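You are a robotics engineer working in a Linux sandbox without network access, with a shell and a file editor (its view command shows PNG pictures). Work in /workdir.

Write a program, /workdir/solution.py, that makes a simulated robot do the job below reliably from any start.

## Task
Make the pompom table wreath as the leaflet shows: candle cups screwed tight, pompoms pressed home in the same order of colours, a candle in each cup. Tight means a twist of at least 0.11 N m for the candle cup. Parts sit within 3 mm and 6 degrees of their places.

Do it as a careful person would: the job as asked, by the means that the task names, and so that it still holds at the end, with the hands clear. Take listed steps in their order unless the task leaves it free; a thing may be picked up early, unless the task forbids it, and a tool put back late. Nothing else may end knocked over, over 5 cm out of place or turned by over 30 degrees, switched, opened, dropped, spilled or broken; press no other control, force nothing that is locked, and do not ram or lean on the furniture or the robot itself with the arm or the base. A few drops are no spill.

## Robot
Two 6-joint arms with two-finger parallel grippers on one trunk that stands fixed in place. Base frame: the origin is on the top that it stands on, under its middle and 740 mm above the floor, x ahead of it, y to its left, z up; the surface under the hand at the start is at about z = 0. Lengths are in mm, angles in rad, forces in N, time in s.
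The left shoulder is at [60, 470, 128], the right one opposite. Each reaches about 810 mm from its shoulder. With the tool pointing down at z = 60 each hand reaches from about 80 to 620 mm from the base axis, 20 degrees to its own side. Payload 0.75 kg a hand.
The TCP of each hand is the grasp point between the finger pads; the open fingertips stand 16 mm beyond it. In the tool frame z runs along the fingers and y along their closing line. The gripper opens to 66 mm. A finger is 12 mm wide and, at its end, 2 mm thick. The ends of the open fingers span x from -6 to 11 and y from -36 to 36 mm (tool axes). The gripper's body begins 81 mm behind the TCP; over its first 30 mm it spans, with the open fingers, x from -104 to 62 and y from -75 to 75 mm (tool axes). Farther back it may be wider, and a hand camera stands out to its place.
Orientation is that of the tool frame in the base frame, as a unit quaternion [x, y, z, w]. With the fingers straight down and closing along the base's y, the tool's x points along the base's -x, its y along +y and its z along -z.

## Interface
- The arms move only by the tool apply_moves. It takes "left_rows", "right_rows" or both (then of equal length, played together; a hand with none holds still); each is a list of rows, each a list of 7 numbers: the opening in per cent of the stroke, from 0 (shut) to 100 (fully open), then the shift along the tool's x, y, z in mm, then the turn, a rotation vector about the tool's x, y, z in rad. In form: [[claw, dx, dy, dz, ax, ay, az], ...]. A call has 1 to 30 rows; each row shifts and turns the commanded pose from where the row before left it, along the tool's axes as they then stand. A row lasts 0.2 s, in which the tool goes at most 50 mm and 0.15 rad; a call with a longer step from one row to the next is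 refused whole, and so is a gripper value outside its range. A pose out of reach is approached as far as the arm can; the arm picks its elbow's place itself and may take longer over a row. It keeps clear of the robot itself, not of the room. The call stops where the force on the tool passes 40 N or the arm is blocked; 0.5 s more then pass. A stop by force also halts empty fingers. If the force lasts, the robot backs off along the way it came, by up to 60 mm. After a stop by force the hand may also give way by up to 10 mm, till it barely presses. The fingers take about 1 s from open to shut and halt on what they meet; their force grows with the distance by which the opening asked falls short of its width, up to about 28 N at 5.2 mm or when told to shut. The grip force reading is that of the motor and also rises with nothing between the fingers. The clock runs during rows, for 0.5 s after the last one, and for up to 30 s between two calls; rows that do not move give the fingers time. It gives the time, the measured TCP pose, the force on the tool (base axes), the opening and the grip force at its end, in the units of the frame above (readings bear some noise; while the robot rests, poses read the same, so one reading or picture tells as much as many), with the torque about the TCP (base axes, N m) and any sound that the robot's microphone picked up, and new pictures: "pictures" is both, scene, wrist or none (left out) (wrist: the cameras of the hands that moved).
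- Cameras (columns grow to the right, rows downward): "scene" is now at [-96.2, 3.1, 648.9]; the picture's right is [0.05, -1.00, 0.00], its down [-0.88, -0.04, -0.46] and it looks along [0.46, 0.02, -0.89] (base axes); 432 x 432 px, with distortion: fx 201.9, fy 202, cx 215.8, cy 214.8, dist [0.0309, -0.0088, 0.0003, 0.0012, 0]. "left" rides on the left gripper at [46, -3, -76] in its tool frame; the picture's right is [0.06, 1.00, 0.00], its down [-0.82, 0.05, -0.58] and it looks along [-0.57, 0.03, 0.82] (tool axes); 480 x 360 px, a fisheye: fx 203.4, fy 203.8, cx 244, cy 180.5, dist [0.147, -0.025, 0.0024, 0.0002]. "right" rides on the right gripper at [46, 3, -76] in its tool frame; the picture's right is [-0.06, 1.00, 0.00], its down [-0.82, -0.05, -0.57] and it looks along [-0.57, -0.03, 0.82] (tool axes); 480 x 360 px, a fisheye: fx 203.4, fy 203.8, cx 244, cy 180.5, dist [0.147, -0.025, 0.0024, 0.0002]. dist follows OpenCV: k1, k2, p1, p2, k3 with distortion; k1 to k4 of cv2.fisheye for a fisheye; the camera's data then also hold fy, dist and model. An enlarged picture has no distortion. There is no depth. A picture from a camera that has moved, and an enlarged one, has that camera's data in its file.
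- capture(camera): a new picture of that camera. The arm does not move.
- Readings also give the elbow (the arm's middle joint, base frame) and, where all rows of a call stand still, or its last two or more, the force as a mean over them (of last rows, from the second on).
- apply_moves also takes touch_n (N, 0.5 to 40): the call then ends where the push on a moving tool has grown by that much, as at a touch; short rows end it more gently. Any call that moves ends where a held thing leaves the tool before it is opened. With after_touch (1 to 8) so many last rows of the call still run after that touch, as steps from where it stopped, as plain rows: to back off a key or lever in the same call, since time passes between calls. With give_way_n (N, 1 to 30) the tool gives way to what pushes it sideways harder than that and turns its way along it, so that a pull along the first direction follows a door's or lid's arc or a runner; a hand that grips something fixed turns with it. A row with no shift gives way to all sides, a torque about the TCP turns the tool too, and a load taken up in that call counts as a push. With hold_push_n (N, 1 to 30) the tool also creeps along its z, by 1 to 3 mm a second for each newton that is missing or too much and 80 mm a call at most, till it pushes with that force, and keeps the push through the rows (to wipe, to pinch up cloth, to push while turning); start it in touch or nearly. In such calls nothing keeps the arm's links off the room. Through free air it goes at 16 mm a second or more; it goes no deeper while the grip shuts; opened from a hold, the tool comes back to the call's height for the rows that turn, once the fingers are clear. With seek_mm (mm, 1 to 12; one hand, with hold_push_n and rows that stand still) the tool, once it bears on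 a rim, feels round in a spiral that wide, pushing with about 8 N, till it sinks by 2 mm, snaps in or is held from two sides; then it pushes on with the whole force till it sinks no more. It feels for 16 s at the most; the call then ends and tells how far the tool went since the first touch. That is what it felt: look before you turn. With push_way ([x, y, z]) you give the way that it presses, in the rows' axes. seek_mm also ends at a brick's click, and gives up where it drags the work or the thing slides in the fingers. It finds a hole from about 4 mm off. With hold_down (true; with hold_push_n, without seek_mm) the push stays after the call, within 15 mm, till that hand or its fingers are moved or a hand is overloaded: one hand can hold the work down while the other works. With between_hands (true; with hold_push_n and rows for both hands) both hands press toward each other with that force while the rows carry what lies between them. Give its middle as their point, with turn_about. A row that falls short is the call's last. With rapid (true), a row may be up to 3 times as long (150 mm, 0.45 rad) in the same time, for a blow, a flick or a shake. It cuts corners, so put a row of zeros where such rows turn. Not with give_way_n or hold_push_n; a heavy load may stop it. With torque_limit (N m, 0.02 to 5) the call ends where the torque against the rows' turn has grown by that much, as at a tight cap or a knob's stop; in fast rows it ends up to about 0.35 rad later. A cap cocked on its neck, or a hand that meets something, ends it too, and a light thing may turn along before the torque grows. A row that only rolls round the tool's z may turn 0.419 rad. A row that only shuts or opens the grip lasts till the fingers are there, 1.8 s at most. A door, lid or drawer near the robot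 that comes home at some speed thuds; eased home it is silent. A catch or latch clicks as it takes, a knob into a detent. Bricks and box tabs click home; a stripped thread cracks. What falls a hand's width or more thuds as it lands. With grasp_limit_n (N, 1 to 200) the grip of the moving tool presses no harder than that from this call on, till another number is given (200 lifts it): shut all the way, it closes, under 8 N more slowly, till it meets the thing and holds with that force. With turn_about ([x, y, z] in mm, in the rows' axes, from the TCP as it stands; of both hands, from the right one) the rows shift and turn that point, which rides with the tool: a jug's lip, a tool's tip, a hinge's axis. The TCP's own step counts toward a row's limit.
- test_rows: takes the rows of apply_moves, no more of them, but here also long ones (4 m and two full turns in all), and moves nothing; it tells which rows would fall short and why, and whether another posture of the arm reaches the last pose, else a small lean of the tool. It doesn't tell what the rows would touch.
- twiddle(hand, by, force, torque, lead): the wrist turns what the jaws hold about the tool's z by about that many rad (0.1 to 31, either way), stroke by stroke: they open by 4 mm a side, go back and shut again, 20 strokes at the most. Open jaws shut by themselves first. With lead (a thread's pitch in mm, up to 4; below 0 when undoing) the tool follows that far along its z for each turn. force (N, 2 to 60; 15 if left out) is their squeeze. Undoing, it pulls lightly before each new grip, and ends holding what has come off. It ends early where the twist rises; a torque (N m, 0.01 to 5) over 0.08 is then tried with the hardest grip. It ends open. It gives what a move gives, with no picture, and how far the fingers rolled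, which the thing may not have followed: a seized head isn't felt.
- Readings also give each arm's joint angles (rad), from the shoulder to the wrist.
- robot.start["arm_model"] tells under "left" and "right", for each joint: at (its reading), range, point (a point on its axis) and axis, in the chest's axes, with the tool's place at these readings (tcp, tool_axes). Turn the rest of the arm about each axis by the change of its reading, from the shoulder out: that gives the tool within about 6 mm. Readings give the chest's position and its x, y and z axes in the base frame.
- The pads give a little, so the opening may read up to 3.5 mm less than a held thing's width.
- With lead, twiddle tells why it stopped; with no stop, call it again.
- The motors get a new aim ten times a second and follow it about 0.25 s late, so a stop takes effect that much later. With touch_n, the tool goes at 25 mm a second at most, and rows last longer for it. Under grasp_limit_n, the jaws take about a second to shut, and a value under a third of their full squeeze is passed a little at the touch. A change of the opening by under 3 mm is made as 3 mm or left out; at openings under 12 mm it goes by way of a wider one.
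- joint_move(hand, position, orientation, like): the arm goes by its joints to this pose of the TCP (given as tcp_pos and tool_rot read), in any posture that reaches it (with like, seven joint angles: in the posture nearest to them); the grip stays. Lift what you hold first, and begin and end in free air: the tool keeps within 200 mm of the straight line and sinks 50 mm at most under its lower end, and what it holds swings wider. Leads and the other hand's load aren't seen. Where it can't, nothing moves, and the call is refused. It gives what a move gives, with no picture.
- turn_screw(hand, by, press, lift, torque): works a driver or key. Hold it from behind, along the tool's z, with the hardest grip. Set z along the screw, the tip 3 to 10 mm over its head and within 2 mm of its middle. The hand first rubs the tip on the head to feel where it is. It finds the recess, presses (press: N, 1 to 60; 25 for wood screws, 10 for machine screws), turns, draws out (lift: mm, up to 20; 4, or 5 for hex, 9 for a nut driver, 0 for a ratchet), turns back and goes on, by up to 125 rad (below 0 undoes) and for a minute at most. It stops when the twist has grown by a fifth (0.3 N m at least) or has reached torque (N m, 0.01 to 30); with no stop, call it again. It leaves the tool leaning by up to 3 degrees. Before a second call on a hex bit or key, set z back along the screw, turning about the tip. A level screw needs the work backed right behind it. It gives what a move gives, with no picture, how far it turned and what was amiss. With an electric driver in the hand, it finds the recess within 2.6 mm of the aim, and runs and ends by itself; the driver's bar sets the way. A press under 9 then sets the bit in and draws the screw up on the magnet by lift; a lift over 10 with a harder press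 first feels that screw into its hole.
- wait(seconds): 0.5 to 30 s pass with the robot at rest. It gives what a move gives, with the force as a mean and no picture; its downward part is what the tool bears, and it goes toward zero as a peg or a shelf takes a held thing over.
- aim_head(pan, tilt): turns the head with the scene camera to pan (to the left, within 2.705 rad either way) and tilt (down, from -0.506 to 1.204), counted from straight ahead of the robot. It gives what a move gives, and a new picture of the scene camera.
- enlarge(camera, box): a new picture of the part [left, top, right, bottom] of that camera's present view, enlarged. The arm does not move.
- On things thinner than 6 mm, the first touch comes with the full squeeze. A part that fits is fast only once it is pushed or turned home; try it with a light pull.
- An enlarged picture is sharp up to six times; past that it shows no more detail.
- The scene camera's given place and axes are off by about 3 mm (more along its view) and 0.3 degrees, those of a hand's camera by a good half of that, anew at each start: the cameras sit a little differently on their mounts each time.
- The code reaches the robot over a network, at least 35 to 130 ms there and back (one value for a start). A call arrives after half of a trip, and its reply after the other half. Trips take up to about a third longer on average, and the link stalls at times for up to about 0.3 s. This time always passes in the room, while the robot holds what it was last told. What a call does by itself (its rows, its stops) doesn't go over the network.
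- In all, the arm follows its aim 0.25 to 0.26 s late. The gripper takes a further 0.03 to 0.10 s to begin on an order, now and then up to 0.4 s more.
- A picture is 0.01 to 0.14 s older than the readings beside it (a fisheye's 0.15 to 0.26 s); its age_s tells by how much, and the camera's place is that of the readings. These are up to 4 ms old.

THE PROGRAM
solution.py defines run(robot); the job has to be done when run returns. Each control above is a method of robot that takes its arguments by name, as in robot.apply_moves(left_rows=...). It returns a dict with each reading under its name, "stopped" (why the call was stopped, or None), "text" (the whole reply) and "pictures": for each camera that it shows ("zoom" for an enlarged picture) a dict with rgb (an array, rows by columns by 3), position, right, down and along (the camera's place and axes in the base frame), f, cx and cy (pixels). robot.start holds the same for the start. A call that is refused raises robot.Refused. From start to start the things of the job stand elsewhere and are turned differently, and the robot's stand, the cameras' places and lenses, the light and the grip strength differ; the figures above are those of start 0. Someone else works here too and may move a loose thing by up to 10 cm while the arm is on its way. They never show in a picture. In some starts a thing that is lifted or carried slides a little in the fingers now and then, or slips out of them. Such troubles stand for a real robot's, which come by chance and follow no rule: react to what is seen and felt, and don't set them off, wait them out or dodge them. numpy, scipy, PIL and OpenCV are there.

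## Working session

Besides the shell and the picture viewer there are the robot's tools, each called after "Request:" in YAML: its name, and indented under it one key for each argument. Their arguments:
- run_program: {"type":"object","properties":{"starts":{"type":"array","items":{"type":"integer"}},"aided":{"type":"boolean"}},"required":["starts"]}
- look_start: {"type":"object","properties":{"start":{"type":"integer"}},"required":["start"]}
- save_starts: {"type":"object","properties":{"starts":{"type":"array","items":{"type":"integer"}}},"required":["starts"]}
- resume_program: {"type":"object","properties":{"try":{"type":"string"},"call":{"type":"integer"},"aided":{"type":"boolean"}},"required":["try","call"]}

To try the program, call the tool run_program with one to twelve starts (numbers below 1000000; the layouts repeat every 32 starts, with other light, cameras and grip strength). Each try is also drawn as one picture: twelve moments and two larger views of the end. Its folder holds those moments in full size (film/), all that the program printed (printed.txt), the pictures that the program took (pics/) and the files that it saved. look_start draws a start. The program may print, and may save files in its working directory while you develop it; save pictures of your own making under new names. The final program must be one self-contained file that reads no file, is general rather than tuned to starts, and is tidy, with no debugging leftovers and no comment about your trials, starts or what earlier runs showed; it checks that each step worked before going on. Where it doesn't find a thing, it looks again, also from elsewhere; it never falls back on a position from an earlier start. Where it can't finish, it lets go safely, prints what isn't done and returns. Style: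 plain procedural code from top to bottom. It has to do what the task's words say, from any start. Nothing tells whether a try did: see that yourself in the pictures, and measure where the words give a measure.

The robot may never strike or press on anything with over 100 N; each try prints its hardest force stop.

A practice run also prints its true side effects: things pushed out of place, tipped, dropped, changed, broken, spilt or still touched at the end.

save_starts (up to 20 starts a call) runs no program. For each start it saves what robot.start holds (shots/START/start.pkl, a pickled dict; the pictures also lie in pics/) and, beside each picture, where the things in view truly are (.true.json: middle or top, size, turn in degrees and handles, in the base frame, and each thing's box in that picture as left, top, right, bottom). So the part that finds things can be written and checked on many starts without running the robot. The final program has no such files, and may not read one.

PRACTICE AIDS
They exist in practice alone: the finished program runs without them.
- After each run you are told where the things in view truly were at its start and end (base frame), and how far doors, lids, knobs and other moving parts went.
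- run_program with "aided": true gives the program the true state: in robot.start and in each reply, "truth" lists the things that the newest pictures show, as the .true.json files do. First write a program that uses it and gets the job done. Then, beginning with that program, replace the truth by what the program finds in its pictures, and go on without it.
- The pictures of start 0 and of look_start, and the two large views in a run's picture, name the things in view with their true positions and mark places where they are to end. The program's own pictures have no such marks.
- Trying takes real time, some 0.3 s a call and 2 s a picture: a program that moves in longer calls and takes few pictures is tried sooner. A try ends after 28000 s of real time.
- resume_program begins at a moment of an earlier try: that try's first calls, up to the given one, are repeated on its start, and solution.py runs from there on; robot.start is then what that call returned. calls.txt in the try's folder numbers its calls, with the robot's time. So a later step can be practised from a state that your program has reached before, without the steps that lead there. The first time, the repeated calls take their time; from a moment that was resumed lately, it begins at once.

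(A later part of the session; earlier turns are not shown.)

```bash
cd /workdir && cat src/d_see.py | sed -n 1,490p
```

```text
# ---------------------------------------------------------------------------------------------------------------------
# Seeing the parts. A thing has a kind, a centre and an axis that points to its foot or peg. A shape is a radius and
# the stretch that it takes up along that axis; a ball takes up none.

COLOURS = ("green", "red", "silver")
BALL = 21.3
PEG_END = 37.5
SHAPES = {"cup": (15.4, -15.5, 15.0), "rim": (15.3, -15.5, -15.0), "candle": (11.0, -50.0, 50.0),
          "peg": (3.0, 22.0, PEG_END), "green": (21.5, 0.0, 0.0), "red": (21.9, 0.0, 0.0), "silver": (22.2, 0.0, 0.0)}
# From close by, a hand's camera sees the tufts too, and the glow at a candle's edge.
CLOSE_SHAPES = dict(SHAPES, green=(22.05, 0.0, 0.0), red=(22.1, 0.0, 0.0), silver=(22.55, 0.0, 0.0),
                    candle=(11.18, -50.0, 50.0))
CANDLE_SEAT = RING_TOP + 11
FINGER = np.array([[-74, -38, 33, 44], [-55, -31, 31, 29], [-40, -27, 27, 25], [-20, -19, 19, 15], [0, -7, 12, 7],
                   [16, -3, 8, 2]], float)  # z, lowest and highest x, thickness


def spread_directions(count):
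    z, angles = np.linspace(-1, 1, count), 2.399963 * np.arange(count)
    return np.c_[np.sqrt(1 - z * z) * np.cos(angles), np.sqrt(1 - z * z) * np.sin(angles), z]


DIRECTIONS = spread_directions(2400)


def make_thing(kind, centre, axis=-UP, votes=0.0):
    """Votes are the evidence so far for the way that it points."""
    return SimpleNamespace(kind=kind, centre=np.array(centre, float), axis=np.array(axis, float), votes=votes,
                           clarity=0.0)


def seat_of(world, kind, place):
    """The part as it sits at its place on the ring."""
    height = {"cup": 15.5, "candle": CANDLE_SEAT - RING_TOP + 50}.get(kind, BALL + 1)
    return make_thing(kind, on_ring(world.ring, PLACES[place]) + height * UP)


def mouth_of(world, kind, place):
    """Where the end of a part first meets its stud, hole or cup."""
    return on_ring(world.ring, PLACES[place]) + {"cup": 10, "candle": 31}.get(kind, 0) * UP


def all_things(world):
    return world.things + [seat_of(world, kind, place) for kind, place in world.placed]


def ramp(x, low, high):
    return np.clip((x - low) / (high - low), 0, 1)


def finger_section(z):
    return [np.interp(z, FINGER[:, 0], FINGER[:, k]) for k in (1, 2, 3)]


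def in_sight(view, points):
    """Whether points are in the picture and clear of the fingers of the hand that took it."""
    pixels = project(view, points)
    seen = in_picture(view, pixels) & (unit(points - view["eye"]) @ view["frame"][:, 2] > 0.52)
    if "covered" in view:
        seen &= sample(view["covered"], pixels) == 0
    if "tool" in view:
        frame, tcp, width = view["tool"]
        eye, ray = (view["eye"] - tcp) @ frame, (points - view["eye"]) @ frame
        depth = np.linspace(-60, 17, 15)
        along = eye + ray[..., None, :] * ((depth - eye[2]) / np.maximum(ray[..., None, 2], 1e-3))[..., None]
        low, high, thick = finger_section(depth)
        out = np.abs(along[..., 1]) - width / 2
        seen &= ~((out > -2) & (out < thick + 2) & (along[..., 0] > low - 2) & (along[..., 0] < high + 2)
                  & (depth < eye[2] + ray[..., None, 2])).any(-1)
    return seen


def log_colours(view, near):
    per_mm = view["f"] / norm(near - view["eye"])
    return np.log(cv2.GaussianBlur(view["rgb"].astype(np.float32), (0, 0), max(0.6, 0.2 * per_mm)) + 10)


def colour_map(view, kind, near):
    """How much each pixel looks like this kind of part, from 0 to 1; near gives the picture's scale."""
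    logs = log_colours(view, near)
    light, redder, bluer = logs[..., 1], logs[..., 0] - logs[..., 1], logs[..., 2] - logs[..., 1]
    warmth = redder - bluer
    if kind == "red":
        return ramp(redder, 0.3, 0.6) * ramp(bluer, -0.55, -0.35)
    if kind == "green":
        return ramp(-redder, 0.1, 0.3) * ramp(-bluer, 0.05, 0.2)
    if kind == "cup":
        return ramp(-bluer, 0.42, 0.68) * ramp(redder, -0.05, 0.08)
    if kind == "dull brass":
        return ramp(-bluer, 0.1, 0.3) * ramp(redder, -0.05, 0.08) * ramp(light, 4.9, 4.6)
    if kind == "rim":
        return ramp(-bluer - 1.5 * redder, 0.1, 0.5) * ramp(redder, -0.05, 0.08)
    if kind == "peg":
        return ramp(warmth, 0.17, 0.42) * ramp(redder, 0.55, 0.4) * ramp(redder, 0.0, 0.08) * ramp(-bluer, 0.75, 0.6)
    per_mm = view["f"] / norm(near - view["eye"])
    shrink = min(1.0, 2.0 / per_mm)
    small = cv2.resize(view["rgb"][..., 1], None, fx=shrink, fy=shrink, interpolation=cv2.INTER_AREA)
    smooth = cv2.medianBlur(small, 5 if per_mm < 1.2 else 7).astype(np.float32)
    speckle = np.abs(cv2.GaussianBlur(small.astype(np.float32), (0, 0), 0.5) - smooth) / (smooth + 40)
    speckle = cv2.GaussianBlur(np.minimum(speckle, 0.06), (0, 0), 1.2)
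    floor = np.percentile(speckle, 40)
    speckle = cv2.resize(ramp(speckle, floor + 0.006, floor + 0.02), light.shape[::-1], interpolation=cv2.INTER_LINEAR)
    return speckle * ramp(np.abs(redder) + np.abs(bluer), 0.4, 0.27) * ramp(light, 3.8, 4.1)


def circle_points(centre, axis, radius, count):
    """Points round an axis; centre, axis and radius may be stacked."""
    first = unit(np.cross(axis, [0.31, 0.59, 0.75]))[..., None, :]
    second = np.cross(np.asarray(axis)[..., None, :], first)
    angles = np.arange(count)[:, None] * 2 * np.pi / count
    return np.asarray(centre)[..., None, :] + radius * (np.cos(angles) * first + np.sin(angles) * second)


def outline(view, shape, centre, axis, count=80):
    """Points of a shape that lie on its outline in a view, evenly spread."""
    radius, low, high = shape
    if low == high:
        sight, part = centre - view["eye"], min(radius / norm(centre - view["eye"]), 0.9)
        return circle_points(centre - sight * part ** 2, unit(sight), radius * np.sqrt(1 - part ** 2), count)
    cloud = circle_points(centre + np.outer([low, high], axis), axis, radius, 48).reshape(-1, 3)
    hull = cloud[cv2.convexHull(project(view, cloud).astype(np.float32), returnPoints=False)[:, 0]]
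    hull = np.r_[hull, hull[:1]]
    along = np.r_[0, np.cumsum(norm(np.diff(project(view, hull), axis=0)))]
    marks = np.linspace(0, along[-1], count, endpoint=False)
    return np.stack([np.interp(marks, along, hull[:, k]) for k in range(3)], -1)


def hidden_by_ball(view, centre, points, margin):
    ray = unit(points - view["eye"])
    return norm(np.cross(centre - view["eye"], ray)) < BALL + margin


def wax_map(view, centre, axis):
    """How much each pixel has the tint of a candle that is about here, rather than that of what is beside it."""
    logs = log_colours(view, centre)
    tints, body = logs[..., ::2] - logs[..., 1:2], centre + np.outer(np.arange(-20, 41, 5), axis)
    other = norm(tints - np.median(sample(tints, project(view, body)), 0))
    side = 18 * unit(np.cross(axis, centre - view["eye"]))
    contrast = np.clip(np.median(sample(other, project(view, np.r_[body[6:] + side, body[6:] - side]))), 0.06, 0.17)
    return ramp(other, 0.9 * contrast, 0.2 * contrast)


def edge_layers(view, kind, centre, axis):
    """The shapes of a kind of part, each with an image that steps down at its outline."""
    if kind == "candle":
        return [(kind, wax_map(view, centre, axis))]
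    image = colour_map(view, kind, centre)
    if kind != "cup":
        return [(kind, image)]
    layers = [(kind, 0.4 * image + 0.6 * np.maximum(image, colour_map(view, "dull brass", centre)))]
    return layers + [("rim", colour_map(view, "rim", centre))] * bool(unit(centre - view["eye"]) @ axis > 0.5)


def find_edges(view, name, image, centre, axis, reach, floor):
    """A shape's outline points, their normals, the gaps to the edges seen, their strengths and which are in view."""
    points = outline(view, (CLOSE_SHAPES if "tool" in view else SHAPES)[name], centre, axis)
    sight = unit(points - view["eye"])
    normals = unit(np.cross(np.roll(points, -1, 0) - np.roll(points, 1, 0), sight))
    normals *= np.sign((normals * (points - points.mean(0))).sum())
    offsets = np.arange(-reach - 1.5, reach + 1.51, 0.125)
    strips = points + np.cross(normals, sight) * np.array([-0.7, 0, 0.7])[:, None, None]
    total = np.cumsum(sample(image, project(view, strips[:, :, None] + normals[:, None] * offsets[:, None])).mean(0), 1)
    steps, offsets = (2 * total[:, 12:-12] - total[:, :-24] - total[:, 24:]) / 12, offsets[12:-12] + 0.0625
    best = (steps * np.exp(-0.25 * (offsets / reach) ** 2)).argmax(1)
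    usable = in_sight(view, points + normals * np.maximum(offsets[best] + 1.5, 0)[:, None]) & (points[:, 2] > floor)
    if name == "peg":
        usable &= ~hidden_by_ball(view, centre, points, 2.0)
    return points, normals, offsets[best], ramp(steps[np.arange(len(best)), best], 0.15, 0.45) * usable, usable


def fit_outline(view, layers, centre, axis, shift, swing, floor=-99.0, reaches=(7, 4, 2.5, 1.5, 1.5)):
    """Fit a part's outline to the edges in a view. The rows of shift and swing are the ways in which it may be off.

    Gives the centre, the axis and the share of the outline that lies on an edge."""
    ways = block_diag(np.reshape(shift, (-1, 3)), np.reshape(swing, (-1, 3)))
    amounts, share = np.zeros(len(ways)), 0.0
    here, facing = centre, axis
    for reach in reaches:
        edges = [find_edges(view, name, image, here, facing, reach, floor) for name, image in layers]
        points, normals, gaps, strength, usable = [np.concatenate(part) for part in zip(*edges)]
        slopes = np.c_[normals, np.cross(points - here, normals)] @ ways.T
        change = np.zeros(len(ways))
        for scale in (2 * reach, reach, reach * 0.7):
            weight = strength / (1 + ((gaps - slopes @ change) / scale) ** 2) ** 2
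            change = np.linalg.solve(slopes.T * weight @ slopes + np.eye(len(ways)), slopes.T * weight @ gaps - amounts)
        amounts = amounts + change
        fewest = 12 if layers[0][0] == "peg" else 30
        share = (strength * (np.abs(gaps - slopes @ change) < 1.5)).sum() / max(usable.sum(), fewest)
        moved = amounts @ ways
        here, facing = centre + moved[:3], turn(moved[3:]) @ axis
    return here, facing, share


def match_shape(view, image, shape, centres, axes):
    """For many poses at once, how well the shape covers a patch of the colour map and leaves its surroundings free."""
    radius, low, high = shape
    sight = unit(centres - view["eye"])
    across = circle_points(np.zeros(3), sight, 1.0, 20)
    axes = np.broadcast_to(axes, centres.shape)[:, None]
    middle = centres[:, None] + axes * (low + high) / 2
    if low == high:
        reach = radius * across
    else:
        along = (across * axes).sum(-1, keepdims=True)
        reach = radius * unit(across - along * axes) * np.tanh(4 * np.sqrt(1.001 - along ** 2))
        reach = reach + axes * (high - low) / 2 * np.tanh(2.5 * along)
    rim = middle + reach
    inside = np.concatenate([rim - 0.25 * radius * across, middle + 0.4 * reach], 1)
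    means = []
    for points in (inside, rim + (2 + 0.1 * radius) * across):
        seen = in_sight(view, points)
        values = sample(image, project(view, points)) * seen
        means.append(values.sum(1) / np.maximum(seen.sum(1), 0.5 * seen.shape[1]))
    return means[0] - 0.8 * means[1]


def ground_under(world, points, radius=0.0):
    """Height at which a ball of this radius has its centre when it rests on the board at these places."""
    local = to_board(world, points)[..., :2]
    gaps = [(norm(np.maximum(np.abs(local - middle) - half, 0)), top) for middle, half, top in BLOCKS]
    gaps.append((np.maximum(np.abs(norm(points[..., :2] - world.ring[:2]) - RING_RADIUS) - 27, 0), RING_TOP))
    heights = [np.where(gap <= radius, top + np.sqrt(np.maximum(radius ** 2 - gap ** 2, 0)), radius)
               for gap, top in gaps]
    return np.max(heights, 0)


def on_table(world, points):
    """Whether a part can lie here: on the table, and neither in the tub, on the leaflet nor on an arm's base."""
    x, y = np.moveaxis(to_board(world, points)[..., :2], -1, 0)
    bases = np.minimum(*[norm(points[..., :2] - shoulder_of(hand)[:2]) for hand in SIDE])
    return ((np.abs(y) < 600) & (x < 390) & (points[..., 0] > -80) & ((x < 195) | (y < -220) | (y > 500))
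            & (bases > 105) & (norm(points[..., :2]) > 60))


def band_sign(view, centre, axis):
    """Evidence that a lying cup's foot, which has a slightly wider band, is where the axis says."""
    name, image = edge_layers(view, "cup", centre, axis)[0]
    points, normals, gaps, strength, _ = find_edges(view, name, image, centre, axis, 2.0, -99)
    along, flanks = (points - centre) @ axis, normals @ np.cross(axis, centre - view["eye"])
    sides = strength * (np.abs(normals @ axis) < 0.3) * (np.abs(np.abs(along) - 9) < 3.5)
    weights = np.array([sides * (flank * flanks > 0) * (way * along > 0) for flank in (1, -1) for way in (1, -1)])
    if weights.sum(1).min() < 1 or abs(axis[2]) > 0.5 or view["f"] < 2.5 * norm(centre - view["eye"]):
        return 0.0
    return np.clip(weights @ gaps / weights.sum(1) @ [1, -1, 1, -1], -1.2, 1.2)


def mouth_sign(view, centre, axis):
    """Evidence that a cup's foot is where the axis says: above 0 if so, below 0 if it is the other way round."""
    facing = unit(view["eye"] - centre) @ -axis
    end = centre - 15.5 * np.sign(facing) * axis
    light = np.log(view["rgb"][..., 1].astype(np.float32) + 10)
    rim, inside = [sample(light, project(view, circle_points(end, axis, radius, 24))) for radius in (13.6, 9.0)]
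    return np.clip(np.median(rim - inside) / 0.15 - 1, -1, 1) * np.sign(facing) * ramp(abs(facing), 0.2, 0.5)


def settle_ball(world, view, centre, share):
    """Move a ball along its line of sight to where it rests on something and still has about the size seen.

    One that is clearly seen and much too large for that lies on other parts, and stays."""
    ray = unit(centre - view["eye"])
    distance = norm(centre - view["eye"])
    slides = np.arange(-45.0, 45.0, 0.5)
    places = centre + slides[:, None] * ray
    spread = 1 + 0.025 * distance
    seats = np.r_[on_board(world, RACK_HOLES) + BALL * UP, on_ring(world.ring, RING_HOLES) + (BALL + 1) * UP]
    resting = np.minimum(np.abs(places[:, 2] - ground_under(world, places, BALL)) + 1.5,
                         norm(places[:, None] - seats).min(1) / 2)
    best = ((slides / spread) ** 2 + (resting / 1.5) ** 2).argmin()
    return centre if share > 0.6 and slides[best] > 4 * spread else places[best]


def settle_candle(world, view, centre, axis):
    """Move a fallen candle's ends along their lines of sight till both its halves rest on something."""
    ends = centre + np.outer([-50, 50], axis)
    slides = np.stack(np.meshgrid(*[np.arange(-40.0, 61.0, 1.5)] * 2), -1).reshape(-1, 2)
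    ends = ends + slides[..., None] * unit(ends - view["eye"])
    stretch = norm(ends[:, 1] - ends[:, 0]) - 100
    ends, slides, stretch = [part[np.abs(stretch) < 9] for part in (ends, slides, stretch)]
    body = ends[:, :1] + (ends[:, 1:] - ends[:, :1]) * np.linspace(0, 1, 14)[:, None]
    gaps = np.min([body[..., 2] - ground_under(world, body, 11)]
                  + [thing_gap(thing, body) - 10 for thing in all_things(world) if thing.kind != "candle"], 0)
    halves = np.c_[gaps[:, :7].min(1), gaps[:, 7:].min(1)]
    spread = 0.08 * norm(centre - view["eye"])
    best = ends[(norm(halves / 1.5) ** 2 + (stretch / 2.5) ** 2 + norm(slides / spread) ** 2).argmin()]
    return best.mean(0), unit(best[1] - best[0])


def tints_at(view, logs, points):
    """How light, how red and how yellow a picture is at these points."""
    red, green, blue = np.moveaxis(sample(logs, project(view, points)), -1, 0)
    return np.stack([green, red - green, green - blue], -1)


def wax_bars(view, logs, points, seen=True):
    """For rows of four points across a bar, whether it is pale and stands out from those sides that are seen."""
    tints = tints_at(view, logs, points)
    warmth, steps = tints[..., 1:3, 1:].sum(-1), tints[..., 1:3, :] - tints[..., ::3, :]
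    pale = ramp(tints[..., 1:3, 0], 4.5, 4.8) * ramp(warmth, 0.44, 0.36) * ramp(warmth, -0.03, 0.02)
    contrast = ramp(np.maximum(steps[..., 0], 0) + 2 * norm(steps[..., 1:]), 0.07, 0.22)
    return (pale * np.where(seen, contrast * ramp(steps[..., 0], -0.2, -0.05), 0.7)).min(-1)


def match_candle(view, logs, centres, axis):
    """For many poses at once, how well such a bar of a candle's length is seen."""
    across = unit(np.cross(axis, centres - view["eye"]))[:, None, None] * np.array([[-16], [-4], [4], [16]])
    rows, stations = centres[:, None, None] + across, np.outer(np.r_[-45:46:10, -56, 56], axis)[:, None]
    scores, likely = np.zeros(len(centres)), wax_bars(view, logs, rows + stations[[2, 7]]).mean(1) > 0.45
    if likely.any():
        points = rows[likely] + stations
        seen = in_sight(view, points.mean(2))
        bars = wax_bars(view, logs, points, in_sight(view, points[:, :, ::3])) * seen
        scores[likely] = bars[:, :10].sum(1) / (0.6 * seen[:, :10].sum(1) + 4) - 0.15 * bars[:, 10:].sum(1)
    return scores


def flame_sign(view, centre, axis):
    """Evidence that a candle's foot is where the axis says: a flame is yellower than both wax and wood."""
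    logs, side = log_colours(view, centre), unit(np.cross(axis, centre - view["eye"]))
    wax = np.median(tints_at(view, logs, centre + np.outer(np.arange(-40, 41, 10), axis)), 0)
    ends = centre + np.array([[-63, -60, -57], [63, 60, 57]])[..., None, None] * axis + np.outer([-2.5, 0, 2.5], side)
    light, red, yellow = np.moveaxis(tints_at(view, logs, ends) - wax, -1, 0)
    flames = ramp(yellow, 0.08, 0.18) * ramp(yellow - 1.5 * red, 0.02, 0.09) * ramp(red, -0.02, 0.02)
    flames = np.where(in_sight(view, ends), flames * ramp(light, -0.9, -0.6), 0.3).max(2).mean(1)
    return flames[0] - flames[1]


def peg_votes(view, centre, axes):
    """For each of these directions, the evidence that a ball's peg points that way."""
    logs, wood = log_colours(view, centre), colour_map(view, "peg", centre)
    sight = unit(centre - view["eye"])
    side = unit(np.cross(axes, sight))[:, None]
    ahead = np.cross(sight, side)
    stations = centre + np.array([25.0, 28.0, 31.0, 33.5, 36.0])[:, None] * axes[:, None]
    tips = centre + PEG_END * axes[:, None] + ahead * 2.5 * np.abs(axes @ sight)[:, None, None]
    inner = np.concatenate([stations + 1.5 * side, stations - 1.5 * side, tips - 1.3 * ahead], 1)
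    outer = np.concatenate([stations + 4.8 * side, stations - 4.8 * side, tips + 1.8 * ahead], 1)
    inner_pixels = project(view, inner)
    contrast = norm(sample(logs, inner_pixels) - sample(logs, project(view, outer)))
    evidence = sample(wood, inner_pixels) * ramp(contrast, 0.06, 0.3)
    behind = hidden_by_ball(view, centre, inner, 1.0) & ((inner - centre) @ sight > 0)
    evidence = (evidence - 0.4) * (in_sight(view, outer) & ~behind)
    return 2 * np.minimum(evidence[:, :5], evidence[:, 5:10]).sum(1) + 4 * evidence[:, 10]


def vote_on_axis(world, view, thing):
    """Add what a view tells about the way a resting thing points."""
    if thing.kind in COLOURS:
        thing.votes = 0.6 * thing.votes + peg_votes(view, thing.centre, DIRECTIONS)
        tips = thing.centre + PEG_END * DIRECTIONS
        buried = np.clip(ground_under(world, tips) - tips[:, 2], 0, 6)
        odds = thing.votes - 0.7 * buried - ramp(DIRECTIONS[:, 2], 0.1, 0.7)
        if norm(all_holes(world, world.ring) + (BALL + 1.5) * UP - thing.centre).min() < 5:
            odds[0] = thing.votes[0] + 8
        elif thing.centre[2] > BOARD_TOP + PEG_END - 2:
            odds[0] += 4
        thing.axis = DIRECTIONS[odds.argmax()]
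    else:
        signs = (mouth_sign, band_sign) if thing.kind == "cup" else (flame_sign,)
        thing.votes = 0.6 * thing.votes + sum(sign(view, thing.centre, thing.axis) for sign in signs)
        if thing.votes < -1.2 * abs(thing.axis[2]):
            thing.axis, thing.votes = -thing.axis, -thing.votes


def fit_thing(world, view, thing):
    """Refine a resting thing on one view; gives the thing and how much of its outline fits."""
    layers = edge_layers(view, thing.kind, thing.centre, thing.axis)
    if thing.kind in COLOURS:
        centre, _, share = fit_outline(view, layers, thing.centre, thing.axis, 12 * np.eye(3), [])
        return make_thing(thing.kind, settle_ball(world, view, centre, share), thing.axis, thing.votes), share
    if thing.kind == "candle" and abs(thing.axis[2]) < 0.9:
        centre, axis, share = fit_outline(view, layers, thing.centre, thing.axis, 8 * np.eye(3), 0.12 * np.eye(3),
                                          reaches=(9, 7, 5, 4, 2.5, 1.5, 1.5))
        if share < 0.45:
            centre, axis = thing.centre, thing.axis
        return make_thing(thing.kind, *settle_candle(world, view, centre, axis), thing.votes), share
    around = ground_under(world, circle_points(thing.centre, UP, 17, 8))
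    level = thing.kind == "candle" or np.ptp(around) == 0
    shift = np.diag([8, 8, 0.1 if level else 0.8])
    swing = np.diag([0.002, 0.002, 0.3] if level else [0.04, 0.04, 0.3])
    floor = thing.centre[2] - 23.5 if thing.kind == "candle" and thing.axis[2] < -0.5 else -99
    centre, axis, share = fit_outline(view, layers, thing.centre, thing.axis, shift, swing, floor)
    return make_thing(thing.kind, centre, axis, thing.votes), share


def shows_candle(view, candle, wood):
    """Whether a standing candle's pale body is seen just above its seat; wood is a point of bare wood near it."""
    side = unit(np.cross(candle.centre - view["eye"], UP))
    body = np.array([candle.centre + up * UP + across * side for up in range(-16, 9, 4) for across in (-5, 0, 5)])
    logs = log_colours(view, candle.centre)
    here = sample(logs, project(view, body[in_sight(view, body)]))
    bare = sample(logs, project(view, circle_points(wood, UP, 12, 12)))
    bare = bare[np.argsort(bare[:, 0] - bare[:, 2])[-3]]
    warmth = (here[:, 0] - here[:, 2]) / (bare[0] - bare[2])
    return ((warmth > 0.05) & (warmth < 0.72) & (here[:, 1] > bare[1] - 0.4)).sum() > 0.6 * len(body)


def resting_poses(world, kind, places, close):
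    """The ways in which a part may rest at these places, with its centres and axis; from close by, also on a cup."""
    radius, _, half = SHAPES[kind]
    flat, ground = places * [1, 1, 0], ground_under(world, places, BALL * (kind in COLOURS))[:, None]
    foot = np.where(ground == RING_TOP, CANDLE_SEAT, np.minimum(ground, BOARD_TOP)) if kind == "candle" else ground
    poses = [("upright", flat + (foot + half) * UP, -UP)]
    if close and kind != "candle":
        raised = poses[0][1] + (31 if kind == "cup" else 27) * UP
        poses.append(("perched", raised[norm(places - places.mean(0)) < 70], -UP))
    turns = np.linspace(0, np.pi, {"cup": 8, "candle": 20}.get(kind, 0), endpoint=False)
    return poses + [("lying", flat + (ground + radius) * UP, np.array([np.cos(a), np.sin(a), 0])) for a in turns]


def judge_guess(world, view, kind, score, centre, axis):
    """Fit a guessed part to a view and set its clarity, which stays 0 where there is no such part."""
    thing, share = fit_thing(world, view, make_thing(kind, centre, axis))
    if kind == "candle":
        flame = abs(flame_sign(view, thing.centre, thing.axis))
        thing.parts = score, share, flame
        thing.clarity = (score + share / 2 + flame / 2) * (2 * score + share + flame > 2.2)
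    elif share > 0.35:
        thing.clarity = score + share
        if kind == "cup":
            mouth = mouth_sign(view, thing.centre, thing.axis)
            thing.clarity += 0.25 + 0.4 * mouth if axis[2] else 0.1 * abs(mouth)
    return thing


def with_feet(view, image, near):
    """A pompom's colour map with the wooden feet that face the camera filled in."""
    small, large = [np.ones((int(mm * view["f"] / norm(near - view["eye"])) | 1,) * 2, np.uint8) for mm in (8, 24)]
    solid = cv2.morphologyEx(cv2.morphologyEx(image, cv2.MORPH_OPEN, small), cv2.MORPH_CLOSE, large)
    return np.maximum(image, solid * colour_map(view, "peg", near))


def guess_poses(world, view, kind, places):
    """The likely poses of a kind of part as score, centre, axis and way of resting, the best first."""
    near, guesses = places.mean(0), []
    image = log_colours(view, near) if kind == "candle" else colour_map(view, kind, near)
    if kind in COLOURS:
        image = with_feet(view, image, near)
    smeared = cv2.blur(image, (15, 15))
    for way, centres, axis in resting_poses(world, kind, places, "tool" in view):
        if kind != "candle":
            centres = centres[sample(smeared, project(view, centres)) > (0.6 if kind == "silver" else 0.25)]
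        reach = axis * max(SHAPES[kind][1], -25)
        centres = centres[on_table(world, centres + reach) & on_table(world, centres - reach)]
        if len(centres):
            scores = (match_candle(view, image, centres, axis) if kind == "candle"
                      else match_shape(view, image, SHAPES[kind], centres, axis))
            guesses += [(score - 0.25 * (way == "perched"), centre, axis, way)
                        for score, centre in zip(scores[scores > 0.5], centres[scores > 0.5])]
    return sorted(guesses, key=lambda guess: -guess[0])


def find_kind(world, view, kind, places):
    guesses, found = guess_poses(world, view, kind, places), []
    while guesses:
        _, centre, axis, _ = guesses[0]
        ray = unit(centre - view["eye"])
        others = np.array([guess[1] for guess in guesses]) - centre
        if kind == "candle":
            along = unit(axis - ray * (axis @ ray))
            others = others - along * np.clip(others @ along, -50, 50)[:, None]
        gaps = norm(np.cross(others, ray))
        rivals = {guess[3]: guess[:3] for guess, gap in zip(guesses[::-1], gaps[::-1]) if gap < 14}
        fits = [judge_guess(world, view, kind, *guess) for guess in rivals.values()]
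        found += sorted([fit for fit in fits if fit.clarity > 0], key=lambda fit: -fit.clarity)[:1]
        guesses = [guess for guess, gap in zip(guesses, gaps) if gap > 22]
    return found


def cover_up(world, view):
    """The view without the leaflet and the known candles, which would be taken for other things."""
    covered = np.zeros(view["rgb"].shape[:2], np.uint8)
    edges = [on_board(world, np.linspace(LEAFLET, np.roll(LEAFLET, -1, 0), 20, axis=1).reshape(-1, 3))]
    edges += [outline(view, (12.5, -70, 30), thing.centre, thing.axis)
              for thing in all_things(world) if thing.kind == "candle"]
    for edge in edges:
        edge = edge[unit(edge - view["eye"]) @ view["frame"][:, 2] > 0.2]
        if len(edge) > 2:
            cv2.fillPoly(covered, [np.round(project(view, edge)).astype(np.int32)], 1)
    return dict(view, covered=covered)


def find_things(world, view, middle, half, kinds=("cup",) + COLOURS):
    """The parts that a view shows within a patch of the table."""
    places, view = plan_grid(middle, half, 4.0, 30).reshape(-1, 3), cover_up(world, view)
    return [thing for kind in kinds for thing in find_kind(world, view, kind, places)]
```

```bash
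cd /workdir && cat src/e_plan.py; cat dev/mode_drop.py
```

```text
# ---------------------------------------------------------------------------------------------------------------------
# Planning: what is in the way, and which grips and ways keep clear of it. An arm's load is a thing in the tool's axes.

WIDTH = {"cup": 31.0, "candle": 21.0, "green": 41.0, "red": 41.0, "silver": 41.0}
OPENING = {"cup": 48.0, "candle": 40.0, "green": 57.0, "red": 57.0, "silver": 57.0}
HOVER = {"cup": 65.0, "candle": 90.0, "green": 65.0, "red": 65.0, "silver": 65.0}
DESCENT = {"cup": 28.0, "candle": 65.0, "green": 32.0, "red": 32.0, "silver": 32.0}
# The slopes of its axis, in degrees from straight down, at which a part may be put down, each with its cost.
REST_SLOPES = {"cup": {0: 0, 15: 1, 90: 4, 45: 9, 135: 12, 180: 14}, "candle": {0: 0, 90: 1, 60: 9, 120: 12},
               "ball": {68: 0, 90: 1.5, 45: 3, 112: 4, 20: 6, 0: 9, 150: 12}}
# The angles by which a gripped pompom's peg may point out of the fingers' middle plane.
SIDEWAYS = [0, 0.2, -0.2, 0.4, -0.4, 0.65, -0.65]
# Balls that cover the gripper's rail, cameras and wrist, as x, y, z and radius in the tool's axes.
HAND_BALLS = np.array([[x, y, -88, 19] for x in (-26, -2, 21) for y in np.linspace(-65, 65, 7)] + [[51, 0, -84, 20]]
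                      + [[x, y, z, 26] for x, z in ((-100, -112), (-78, -122), (-100, -126)) for y in (-10, 10)]
                      + [[-8, 4, z, 48] for z in (-140, -195)], float)
# Balls that cover a held part, as the place along its axis and the radius.
LOAD_BALLS = {"cup": [(0, 22)], "candle": [(along, 13) for along in range(-64, 45, 13)], "ball": [(0, 22), (34, 4)]}


def hand_balls(width, load=None):
    """Balls that cover a hand with its fingers this far open, and what it holds."""
    balls = []
    for z in (15, 8, 0, -10, -20, -30, -41, -53, -66):
        low, high, thick = finger_section(z)
        balls += [[x, side * (width / 2 + out), z, 1 + 0.04 * (16 - z)] for side in (-1, 1) for out in (0, thick)
                  for x in np.linspace(low, high, 2 + int((high - low) / 17))]
    if load is not None:
        balls += [[*(load.centre + along * load.axis), radius]
                  for along, radius in LOAD_BALLS.get(load.kind, LOAD_BALLS["ball"])]
    return np.r_[balls, HAND_BALLS]


def gap_from(outside):
    """Signed distance to a solid, from how far points lie outside each of its bounds."""
    outside = np.stack(np.broadcast_arrays(*outside), -1)
    return norm(np.maximum(outside, 0)) + np.minimum(outside.max(-1), 0)


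def thing_gap(thing, points):
    radius, low, high = SHAPES[thing.kind]
    if thing.kind in COLOURS:
        return norm(points - thing.centre) - radius
    along = (points - thing.centre) @ thing.axis
    flame = 25 * (thing.kind == "candle")
    across = norm(points - thing.centre - along[..., None] * thing.axis)
    return gap_from([across - radius - 1, low - flame - along, along - high])


def room_gap(world, points, things):
    """Distance of points from the table, what is fixed on it, the ring and these things."""
    local, z = to_board(world, points), points[..., 2]
    low, high = local.reshape(-1, 3).min(0) - 60, local.reshape(-1, 3).max(0) + 60
    gaps = [z, gap_from([np.abs(norm(points[..., :2] - world.ring[:2]) - RING_RADIUS) - 27, z - RING_TOP])]
    for blocks, margin in ((BLOCKS, 0), (CLUTTER, 4)):
        gaps += [gap_from([np.abs(local[..., 0] - x) - half[0], np.abs(local[..., 1] - y) - half[1], z - top]) - margin
                 for (x, y), half, top in blocks
                 if (np.add((x, y), half) > low[:2]).all() and (np.subtract((x, y), half) < high[:2]).all()]
    front = unit(np.cross(LEAFLET[3] - LEAFLET[0], LEAFLET[1] - LEAFLET[0]))
    gaps.append(gap_from([(local - LEAFLET[0]) @ front, np.abs(local[..., 1]) - LEAFLET[1, 1], z - LEAFLET[2, 2]]) - 6)
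    gaps.append(norm(points[..., :2]) - 60)
    gaps += [gap_from([norm(points[..., :2] - shoulder_of(hand)[:2]) - 110, z - 180]) for hand in SIDE]
    gaps += [thing_gap(thing, points) for thing in things
             if (np.abs(to_board(world, thing.centre) - (low + high) / 2) < (high - low) / 2 + 40).all()]
    return np.min(gaps, 0)


def hand_gap(world, frames, tcps, balls, things):
    """The least clearance of a hand at each of these poses."""
    points = tcps[..., None, :] + balls[:, :3] @ np.swapaxes(frames, -1, -2)
    return (room_gap(world, points, things) - balls[:, 3]).min(-1)


def posture_cost(q):
    """How awkward these joint angles are; infinite where the arm can't work safely."""
    knee, pitch = q[..., 2] - STRAIGHT_ELBOW, q[..., 4]
    out = norm(UPPER_ARM) * np.sin(q[..., 1] + STRAIGHT_ELBOW) + FOREARM * np.sin(q[..., 1] + q[..., 2])
    fine = (((q > Q_LOW + 0.06) & (q < Q_HIGH - 0.06)).all(-1) & (knee > 0.22) & (pitch > 0.3) & (out > 170)
            & ((pitch < 1.65) | (np.abs(q[..., 5]) < 2.2)))
    cost = (ramp(knee, 0.55, 0.2) + ramp(pitch, 0.7, 0.3) + ramp(pitch, 1.6, 2.1) + ramp(np.abs(q[..., 3]), 0.8, 2.4)
            + 0.4 * ramp(np.abs(q[..., 5]), 1.0, 3.0) + 2 * ramp(q[..., 0], 1.5, 2.0) + 2 * ramp(out, 250, 170))
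    return np.where(fine, cost, np.inf)


def pose_costs(world, arm, frames, tcps, costs, width, height, things, wanted=1):
    """Costs of poses that are come down to from a height, raised by awkwardness and tightness.

    They are checked from the cheapest on, till so many clear ones are found; all others cost infinitely."""
    q = joints_for(arm, frames, tcps)
    costs = costs + posture_cost(q) + 0.3 * posture_cost(joints_for(arm, frames, tcps + height * UP))
    if not arm.parked:
        costs = costs + 0.4 * np.minimum(norm(np.nan_to_num(q - arm.q)), 1.5)
    order = np.argsort(costs)[:np.isfinite(costs).sum()]
    checked, balls = np.full(len(costs), np.inf), hand_balls(width)
    for first in range(0, len(order), 60):
        chunk = order[first:first + 60]
        gaps = np.full(len(chunk), np.inf)
        for up in np.linspace(0, height, int(height / 14) + 1):
            if len(chunk):
                gaps = np.minimum(gaps, hand_gap(world, frames[chunk], tcps[chunk] + up * UP, balls, things))
                chunk, gaps = chunk[gaps > world.least_gap], gaps[gaps > world.least_gap]
        checked[chunk] = costs[chunk] + 2 * np.clip(1 - gaps / 5, 0, 3) ** 2
        if np.isfinite(checked).sum() >= wanted and checked.min() < costs[order[first]] + 1.5:
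            break
    return checked


def frames_with(held, axis, count=48):
    """The tool frames in which what is held along the axes held points along axis."""
    def basis(a):
        side = unit(np.cross(a, [0.31, 0.59, 0.75]))
        return np.stack([a, side, np.cross(a, side)], -1)

    spins = turn(np.outer(np.arange(count) * 2 * np.pi / count, axis)) @ basis(axis)
    return spins @ np.swapaxes(basis(held), -1, -2)[..., None, :, :]


def slant_of(axis):
    """The angle in degrees by which a held axis points from the fingers toward the hand's camera."""
    return np.degrees(np.arctan2(axis[..., 0], axis[..., 2]))


def grip_cost(kind, axis):
    """How badly a part that is held along this axis suits being put in its place; infinite if it can't be."""
    low, best, high, sideways = {"cup": (-7, 0, 7, 0.1), "candle": (-10, 20, 60, 0.1)}.get(kind, (21, 33, 60, 0.45))
    slant, side = slant_of(axis), np.abs(axis[..., 1])
    off = (slant - best) / np.where((slant < best) & (kind in COLOURS), 6, 16)
    return np.where((slant > low) & (slant < high) & (side < sideways), off ** 2 + 6 * side ** 2, np.inf)


def plan_put(world, arm, load, goal, height):
    """The best tool pose that holds the load as the thing goal lies, with its cost."""
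    frames = frames_with(load.axis, goal.axis)
    tcps = goal.centre - frames @ load.centre
    costs = np.where(frames[:, 2, 2] < -0.4, 1.5 * frames[:, 2, 1] ** 2, np.inf)
    costs = pose_costs(world, arm, frames, tcps, costs, WIDTH[load.kind] + 10, height, all_things(world))
    best = costs.argmin()
    return SimpleNamespace(cost=costs[best], frame=frames[best], tcp=tcps[best], goal=goal)


def plan_delivery(world, arm, load, place):
    goal = seat_of(world, load.kind, place)
    goal.centre += (5 if load.kind in COLOURS else 0) * UP
    plan = plan_put(world, arm, load, goal, DESCENT[load.kind])
    plan.cost += grip_cost(load.kind, load.axis)
    return plan


def hand_for(place, hand):
    """The hand that serves a place; for one in the middle, the given hand."""
    y = PLACES[place, 1]
    return hand if abs(y) < 1 else "left" if y > 0 else "right"


def plan_rest(world, arm, load, place):
    """Where and how to put the load down on the bare table, so that it can be taken up again in a better way."""
    taker = hand_for(place, arm.hand)
    spots = np.array([[x, y * SIDE[taker], 0] for x in (125, 150) for y in (200, 150, 250, 300)] if taker == arm.hand
                     else [[150, y, 0] for y in (0, 45, -45)], float)
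    crowding = [sum(ramp(norm((thing.centre - spot)[:2]), 150, 50) ** 2 for thing in world.things) for spot in spots]
    spot = spots[np.argmin(np.array(crowding) + 0.01 * np.arange(len(spots)))]
    toward = np.arctan2(*(shoulder_of(taker) - spot)[1::-1])
    best = SimpleNamespace(cost=np.inf)
    for slope, cost in REST_SLOPES.get(load.kind, REST_SLOPES["ball"]).items():
        radius, _, length = SHAPES["peg" if load.kind in COLOURS else load.kind]
        reach = length * np.cos(np.radians(slope))
        height = 0.7 + max(max(reach, 0 if load.kind in COLOURS else -reach) + radius * np.sin(np.radians(slope)),
                           BALL * (load.kind in COLOURS))
        for veer in (0, 0.6, -0.6, 1.2, -1.2, 2.4, -2.4)[:1 + 6 * bool(slope % 180)]:
            if cost + abs(veer) < best.cost:
                axis = tool_frame(toward + veer, np.radians(slope))[:, 2]
                plan = plan_put(world, arm, load, make_thing(load.kind, spot + height * UP, axis), 60)
                plan.cost += cost + abs(veer)
                best = plan if plan.cost < best.cost else best
    return best


def held_centres(thing, axes):
    """Where in the tool's axes a thing's centre is to lie when it is gripped along these axes."""
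    if thing.kind in COLOURS:
        return np.broadcast_to([2.5, 0, 3], axes.shape)
    if abs(thing.axis[2]) < 0.5:
        return np.broadcast_to([2.5, 0, 6.5 if thing.kind == "cup" else 9], axes.shape)
    return ([0, 0, 0] if thing.kind == "cup" else [2, 0, 5]) - 6.5 * np.sign(thing.axis[2]) * axes


def failures_at(world, thing):
    """The tool frames with which picking up a thing that lay here has failed."""
    return [frame for spot, frame in world.failures if norm(thing.centre - spot) < 20]


def plan_pick(world, arm, thing, place):
    """The best way to pick a thing up: one that lets the arm put it in its place, else one to put it down better."""
    slants, sides = np.meshgrid(np.radians(np.arange(-176, 181, 8)), SIDEWAYS if thing.kind in COLOURS else [0])
    axes = unit(np.stack([np.sin(slants), np.tan(sides), np.cos(slants)], -1).reshape(-1, 3))
    centres, frames = held_centres(thing, axes), frames_with(axes, thing.axis)
    grips = np.repeat(np.arange(len(axes)), frames.shape[1])
    frames = frames.reshape(-1, 3, 3)
    usable = (frames[:, 2, 2] < -0.5) & (np.abs(frames[:, 2, 1]) < 0.45)
    grips, frames = grips[usable], frames[usable]
    tcps = thing.centre - (frames @ centres[grips, :, None])[..., 0]
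    leaning = 5 * frames[:, 2, 1] ** 2
    for failed in failures_at(world, thing):
        leaning += 2 + 6 * ramp(norm(turn_between(failed, frames)), 0.7, 0.2)
    suits = grip_cost(thing.kind, axes)[grips]
    plain = 0.4 * np.abs(slant_of(axes)[grips] - 40) / 45 + 3 * axes[grips, 1] ** 2 + (1 + frames[:, 2, 2])
    best = SimpleNamespace(cost=np.inf)
    for direct, costs in ((True, leaning + suits), (False, leaning + plain)):
        costs = pose_costs(world, arm, frames, tcps, costs, OPENING[thing.kind] + min(world.least_gap, 0),
                           HOVER[thing.kind], all_things(world), 30)
        tried = set()
        for k in np.argsort(costs)[:np.isfinite(costs).sum()]:
            start = costs[k] - suits[k] if direct else costs[k] + 6
            if grips[k] in tried or start > best.cost or len(tried) == (12 if direct else 6):
                continue
            tried.add(grips[k])
            load = make_thing(thing.kind, centres[grips[k]], axes[grips[k]])
            cost = start + (plan_delivery if direct else plan_rest)(world, arm, load, place).cost
            if cost < best.cost:
                best = SimpleNamespace(cost=cost, arm=arm, thing=thing, frame=frames[k], tcp=tcps[k], load=load)
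        if best.cost < 7:
            break
    return best


def plan_way(world, arm, goal):
    """A joint path to a posture, lifted by the shoulder just as high as it must be to keep clear, and its margin."""
    ends = np.array([arm.q, goal])
    tcps = chain(arm.hand, ends)[1]
    balls = hand_balls(max(arm.width, arm.claw * STROKE / 100), arm.load)
    best = None, -np.inf
    for level in (0, 100, 130, 160, 195, 235, 280, 330):
        lifts = np.clip((level - tcps[:, 2]) / norm((tcps - shoulder_of(arm.hand))[:, :2]), 0, 0.7)
        corners = np.r_[ends[:1], ends - np.outer(lifts, LIFT), ends[1:]]
        path = np.concatenate([np.linspace(a, b, int(np.abs(b - a).max() / 0.04) + 2)
                               for a, b in zip(corners, corners[1:])])
        frames, points = tool_pose(arm, path)
        gaps = hand_gap(world, frames, points, balls, all_things(world))
        along = np.r_[0, np.cumsum(norm(np.diff(points, axis=0)))]
        needed = np.minimum(np.minimum(gaps[0] + 0.3 * along, gaps[-1] + 0.3 * (along[-1] - along)) - 3, 18)
        if (gaps - needed).min() > best[1]:
            best = path, (gaps - needed).min()
        if best[1] >= 0:
            break
    return best


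def travel(world, arm, frame, tcp):
    """Go to a pose by a clear way. Where there is none from here, rise first; where the arm falls short, go again."""
    goal = joints_for(arm, frame, tcp)
    if not np.isfinite(goal).all():
        raise Trouble("a pose is out of reach")
    for least in (-8, -12, -15):
        path, margin = plan_way(world, arm, goal)
        if margin < least:
            dbg("way", margin)
            rise(arm, 45)
            continue
        follow(arm, path)
        if np.abs(arm.q - goal).max() < 0.1:
            return
        dbg("short", arm.q, goal)
        sync_aim(arm)
    raise Trouble("the arm finds no way to a pose")


def park_pose(arm):
    return tool_frame(0), np.array([330, 520 * SIDE[arm.hand], 250])


def park(world, arm):
    if not arm.parked:
        travel(world, arm, *park_pose(arm))
        arm.parked = True


DEV_CAP = 5200
def DEV_TODO(f, key):
    global _rng
    _rng = np.random.default_rng(abs(hash(key)) % 99991)
    return None
_lots = {}
_send_rows = send_rows
def send_rows(arm, rows, aim, **options):
    import inspect
    callers = [f.function for f in inspect.stack(0)[1:8]]
    if arm.load is not None and ('travel' in callers or 'pick_up' in callers) and 'back_off' not in callers:
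        stage = len(_W.done)
        if stage not in _lots:
            natural = abs(_L.start['pictures']['right']['position'][0] - NATURAL) < 0.15 and stage < 4
            p = 0 if natural else {'cup': 0.35, 'candle': 0.6}.get(arm.load.kind, 0.3)
            _lots[stage] = int(_rng.integers(2, 26)) if _rng.random() < p else 10 ** 6
        k = _lots[stage]
        _lots[stage] -= len(rows)
        if k < len(rows):
            _lots[stage] = 10 ** 6
            wide = claw_for(arm.width + 16)
            rows = rows[:k] + [[wide] + row[1:] for row in (rows[k:] + [[0] * 7] * 3)[:3]]
            take_reading(arm, arm.robot.apply_moves(**{arm.hand + "_rows": rows[-30:]}))
            frame, tcp = arm.aim
            for row in rows[-30:]:
                tcp, frame = tcp + frame @ row[1:4], frame @ turn(row[4:])
            arm.aim = chain(arm.hand, arm.q)[:2] if arm.reply['stopped'] else (frame, tcp)
            arm.claw, arm.parked = wide, False
            dbg('DROP', arm.load.kind, stage, to_board(_W, tool_pose(arm)[1]))
            raise Trouble('test drop')
    return _send_rows(arm, rows, aim, **options)
NATURAL = 349.7
```

```bash
cd /workdir && ls runs | tail -30 && grep -n "DROP\|TROUBLE\|way\|short\|REST\|PICK" runs/033_start1004/dbg.txt | tail -50 | cut -c1-220
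```

```text
031_start1027
031_start1028
031_start1029
031_start1031
031_start35
031_start67
032_start2019
032_start2020
032_start2021
032_start2022
032_start2023
032_start2024
032_start2025
032_start2026
032_start2027
032_start2028
032_start2029
032_start2030
033_start1000
033_start1001
033_start1003
033_start1004
033_start1005
033_start1006
033_start1008
033_start1009
033_start1010
033_start1013
033_start1016
033_start2025
798:[1337] way -18.54
799:[1338] way -18.54
800:[1339] way -17.609
801:[1340] TROUBLE the arm finds no way to a pose
804:[1354] REST 1.319 can(-237.8,-63.2,11.7 T90/-101 c0.0)
805:[1354] way -18.54
806:[1355] way -18.54
807:[1356] way -17.311
808:[1357] TROUBLE the arm finds no way to a pose
811:[1371] REST 1.319 can(-237.8,-63.2,11.7 T90/-101 c0.0)
812:[1371] way -18.54
813:[1372] way -18.54
814:[1373] way -17.569
815:[1374] TROUBLE the arm finds no way to a pose
818:[1388] REST 1.319 can(-237.8,-63.2,11.7 T90/-101 c0.0)
819:[1388] way -18.54
820:[1389] way -18.54
821:[1390] way -17.356
822:[1391] TROUBLE the arm finds no way to a pose
825:[1405] REST 1.319 can(-237.8,-63.2,11.7 T90/-101 c0.0)
826:[1405] way -18.54
827:[1406] way -18.54
828:[1407] way -17.565
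829:[1408] TROUBLE the arm finds no way to a pose
832:[1422] REST 1.319 can(-237.8,-63.2,11.7 T90/-101 c0.0)
833:[1422] way -18.54
834:[1423] way -18.54
835:[1424] way -17.38
836:[1425] TROUBLE the arm finds no way to a pose
839:[1439] REST 1.319 can(-237.8,-63.2,11.7 T90/-101 c0.0)
840:[1439] way -18.54
841:[1440] way -18.54
842:[1441] way -17.651
843:[1442] TROUBLE the arm finds no way to a pose
846:[1456] REST 1.319 can(-237.8,-63.2,11.7 T90/-101 c0.0)
847:[1456] way -18.54
848:[1457] way -18.54
849:[1458] way -17.49
850:[1459] TROUBLE the arm finds no way to a pose
853:[1473] REST 1.319 can(-237.8,-63.2,11.7 T90/-101 c0.0)
854:[1473] way -18.54
855:[1474] way -18.54
856:[1475] way -17.464
857:[1476] TROUBLE the arm finds no way to a pose
860:[1490] REST 1.319 can(-237.8,-63.2,11.7 T90/-101 c0.0)
861:[1490] way -18.54
862:[1491] way -18.54
863:[1492] way -17.68
864:[1493] TROUBLE the arm finds no way to a pose
868:[1507] REST 2.378 can(-262.5,136.9,11.7 T90/69 c0.0)
```

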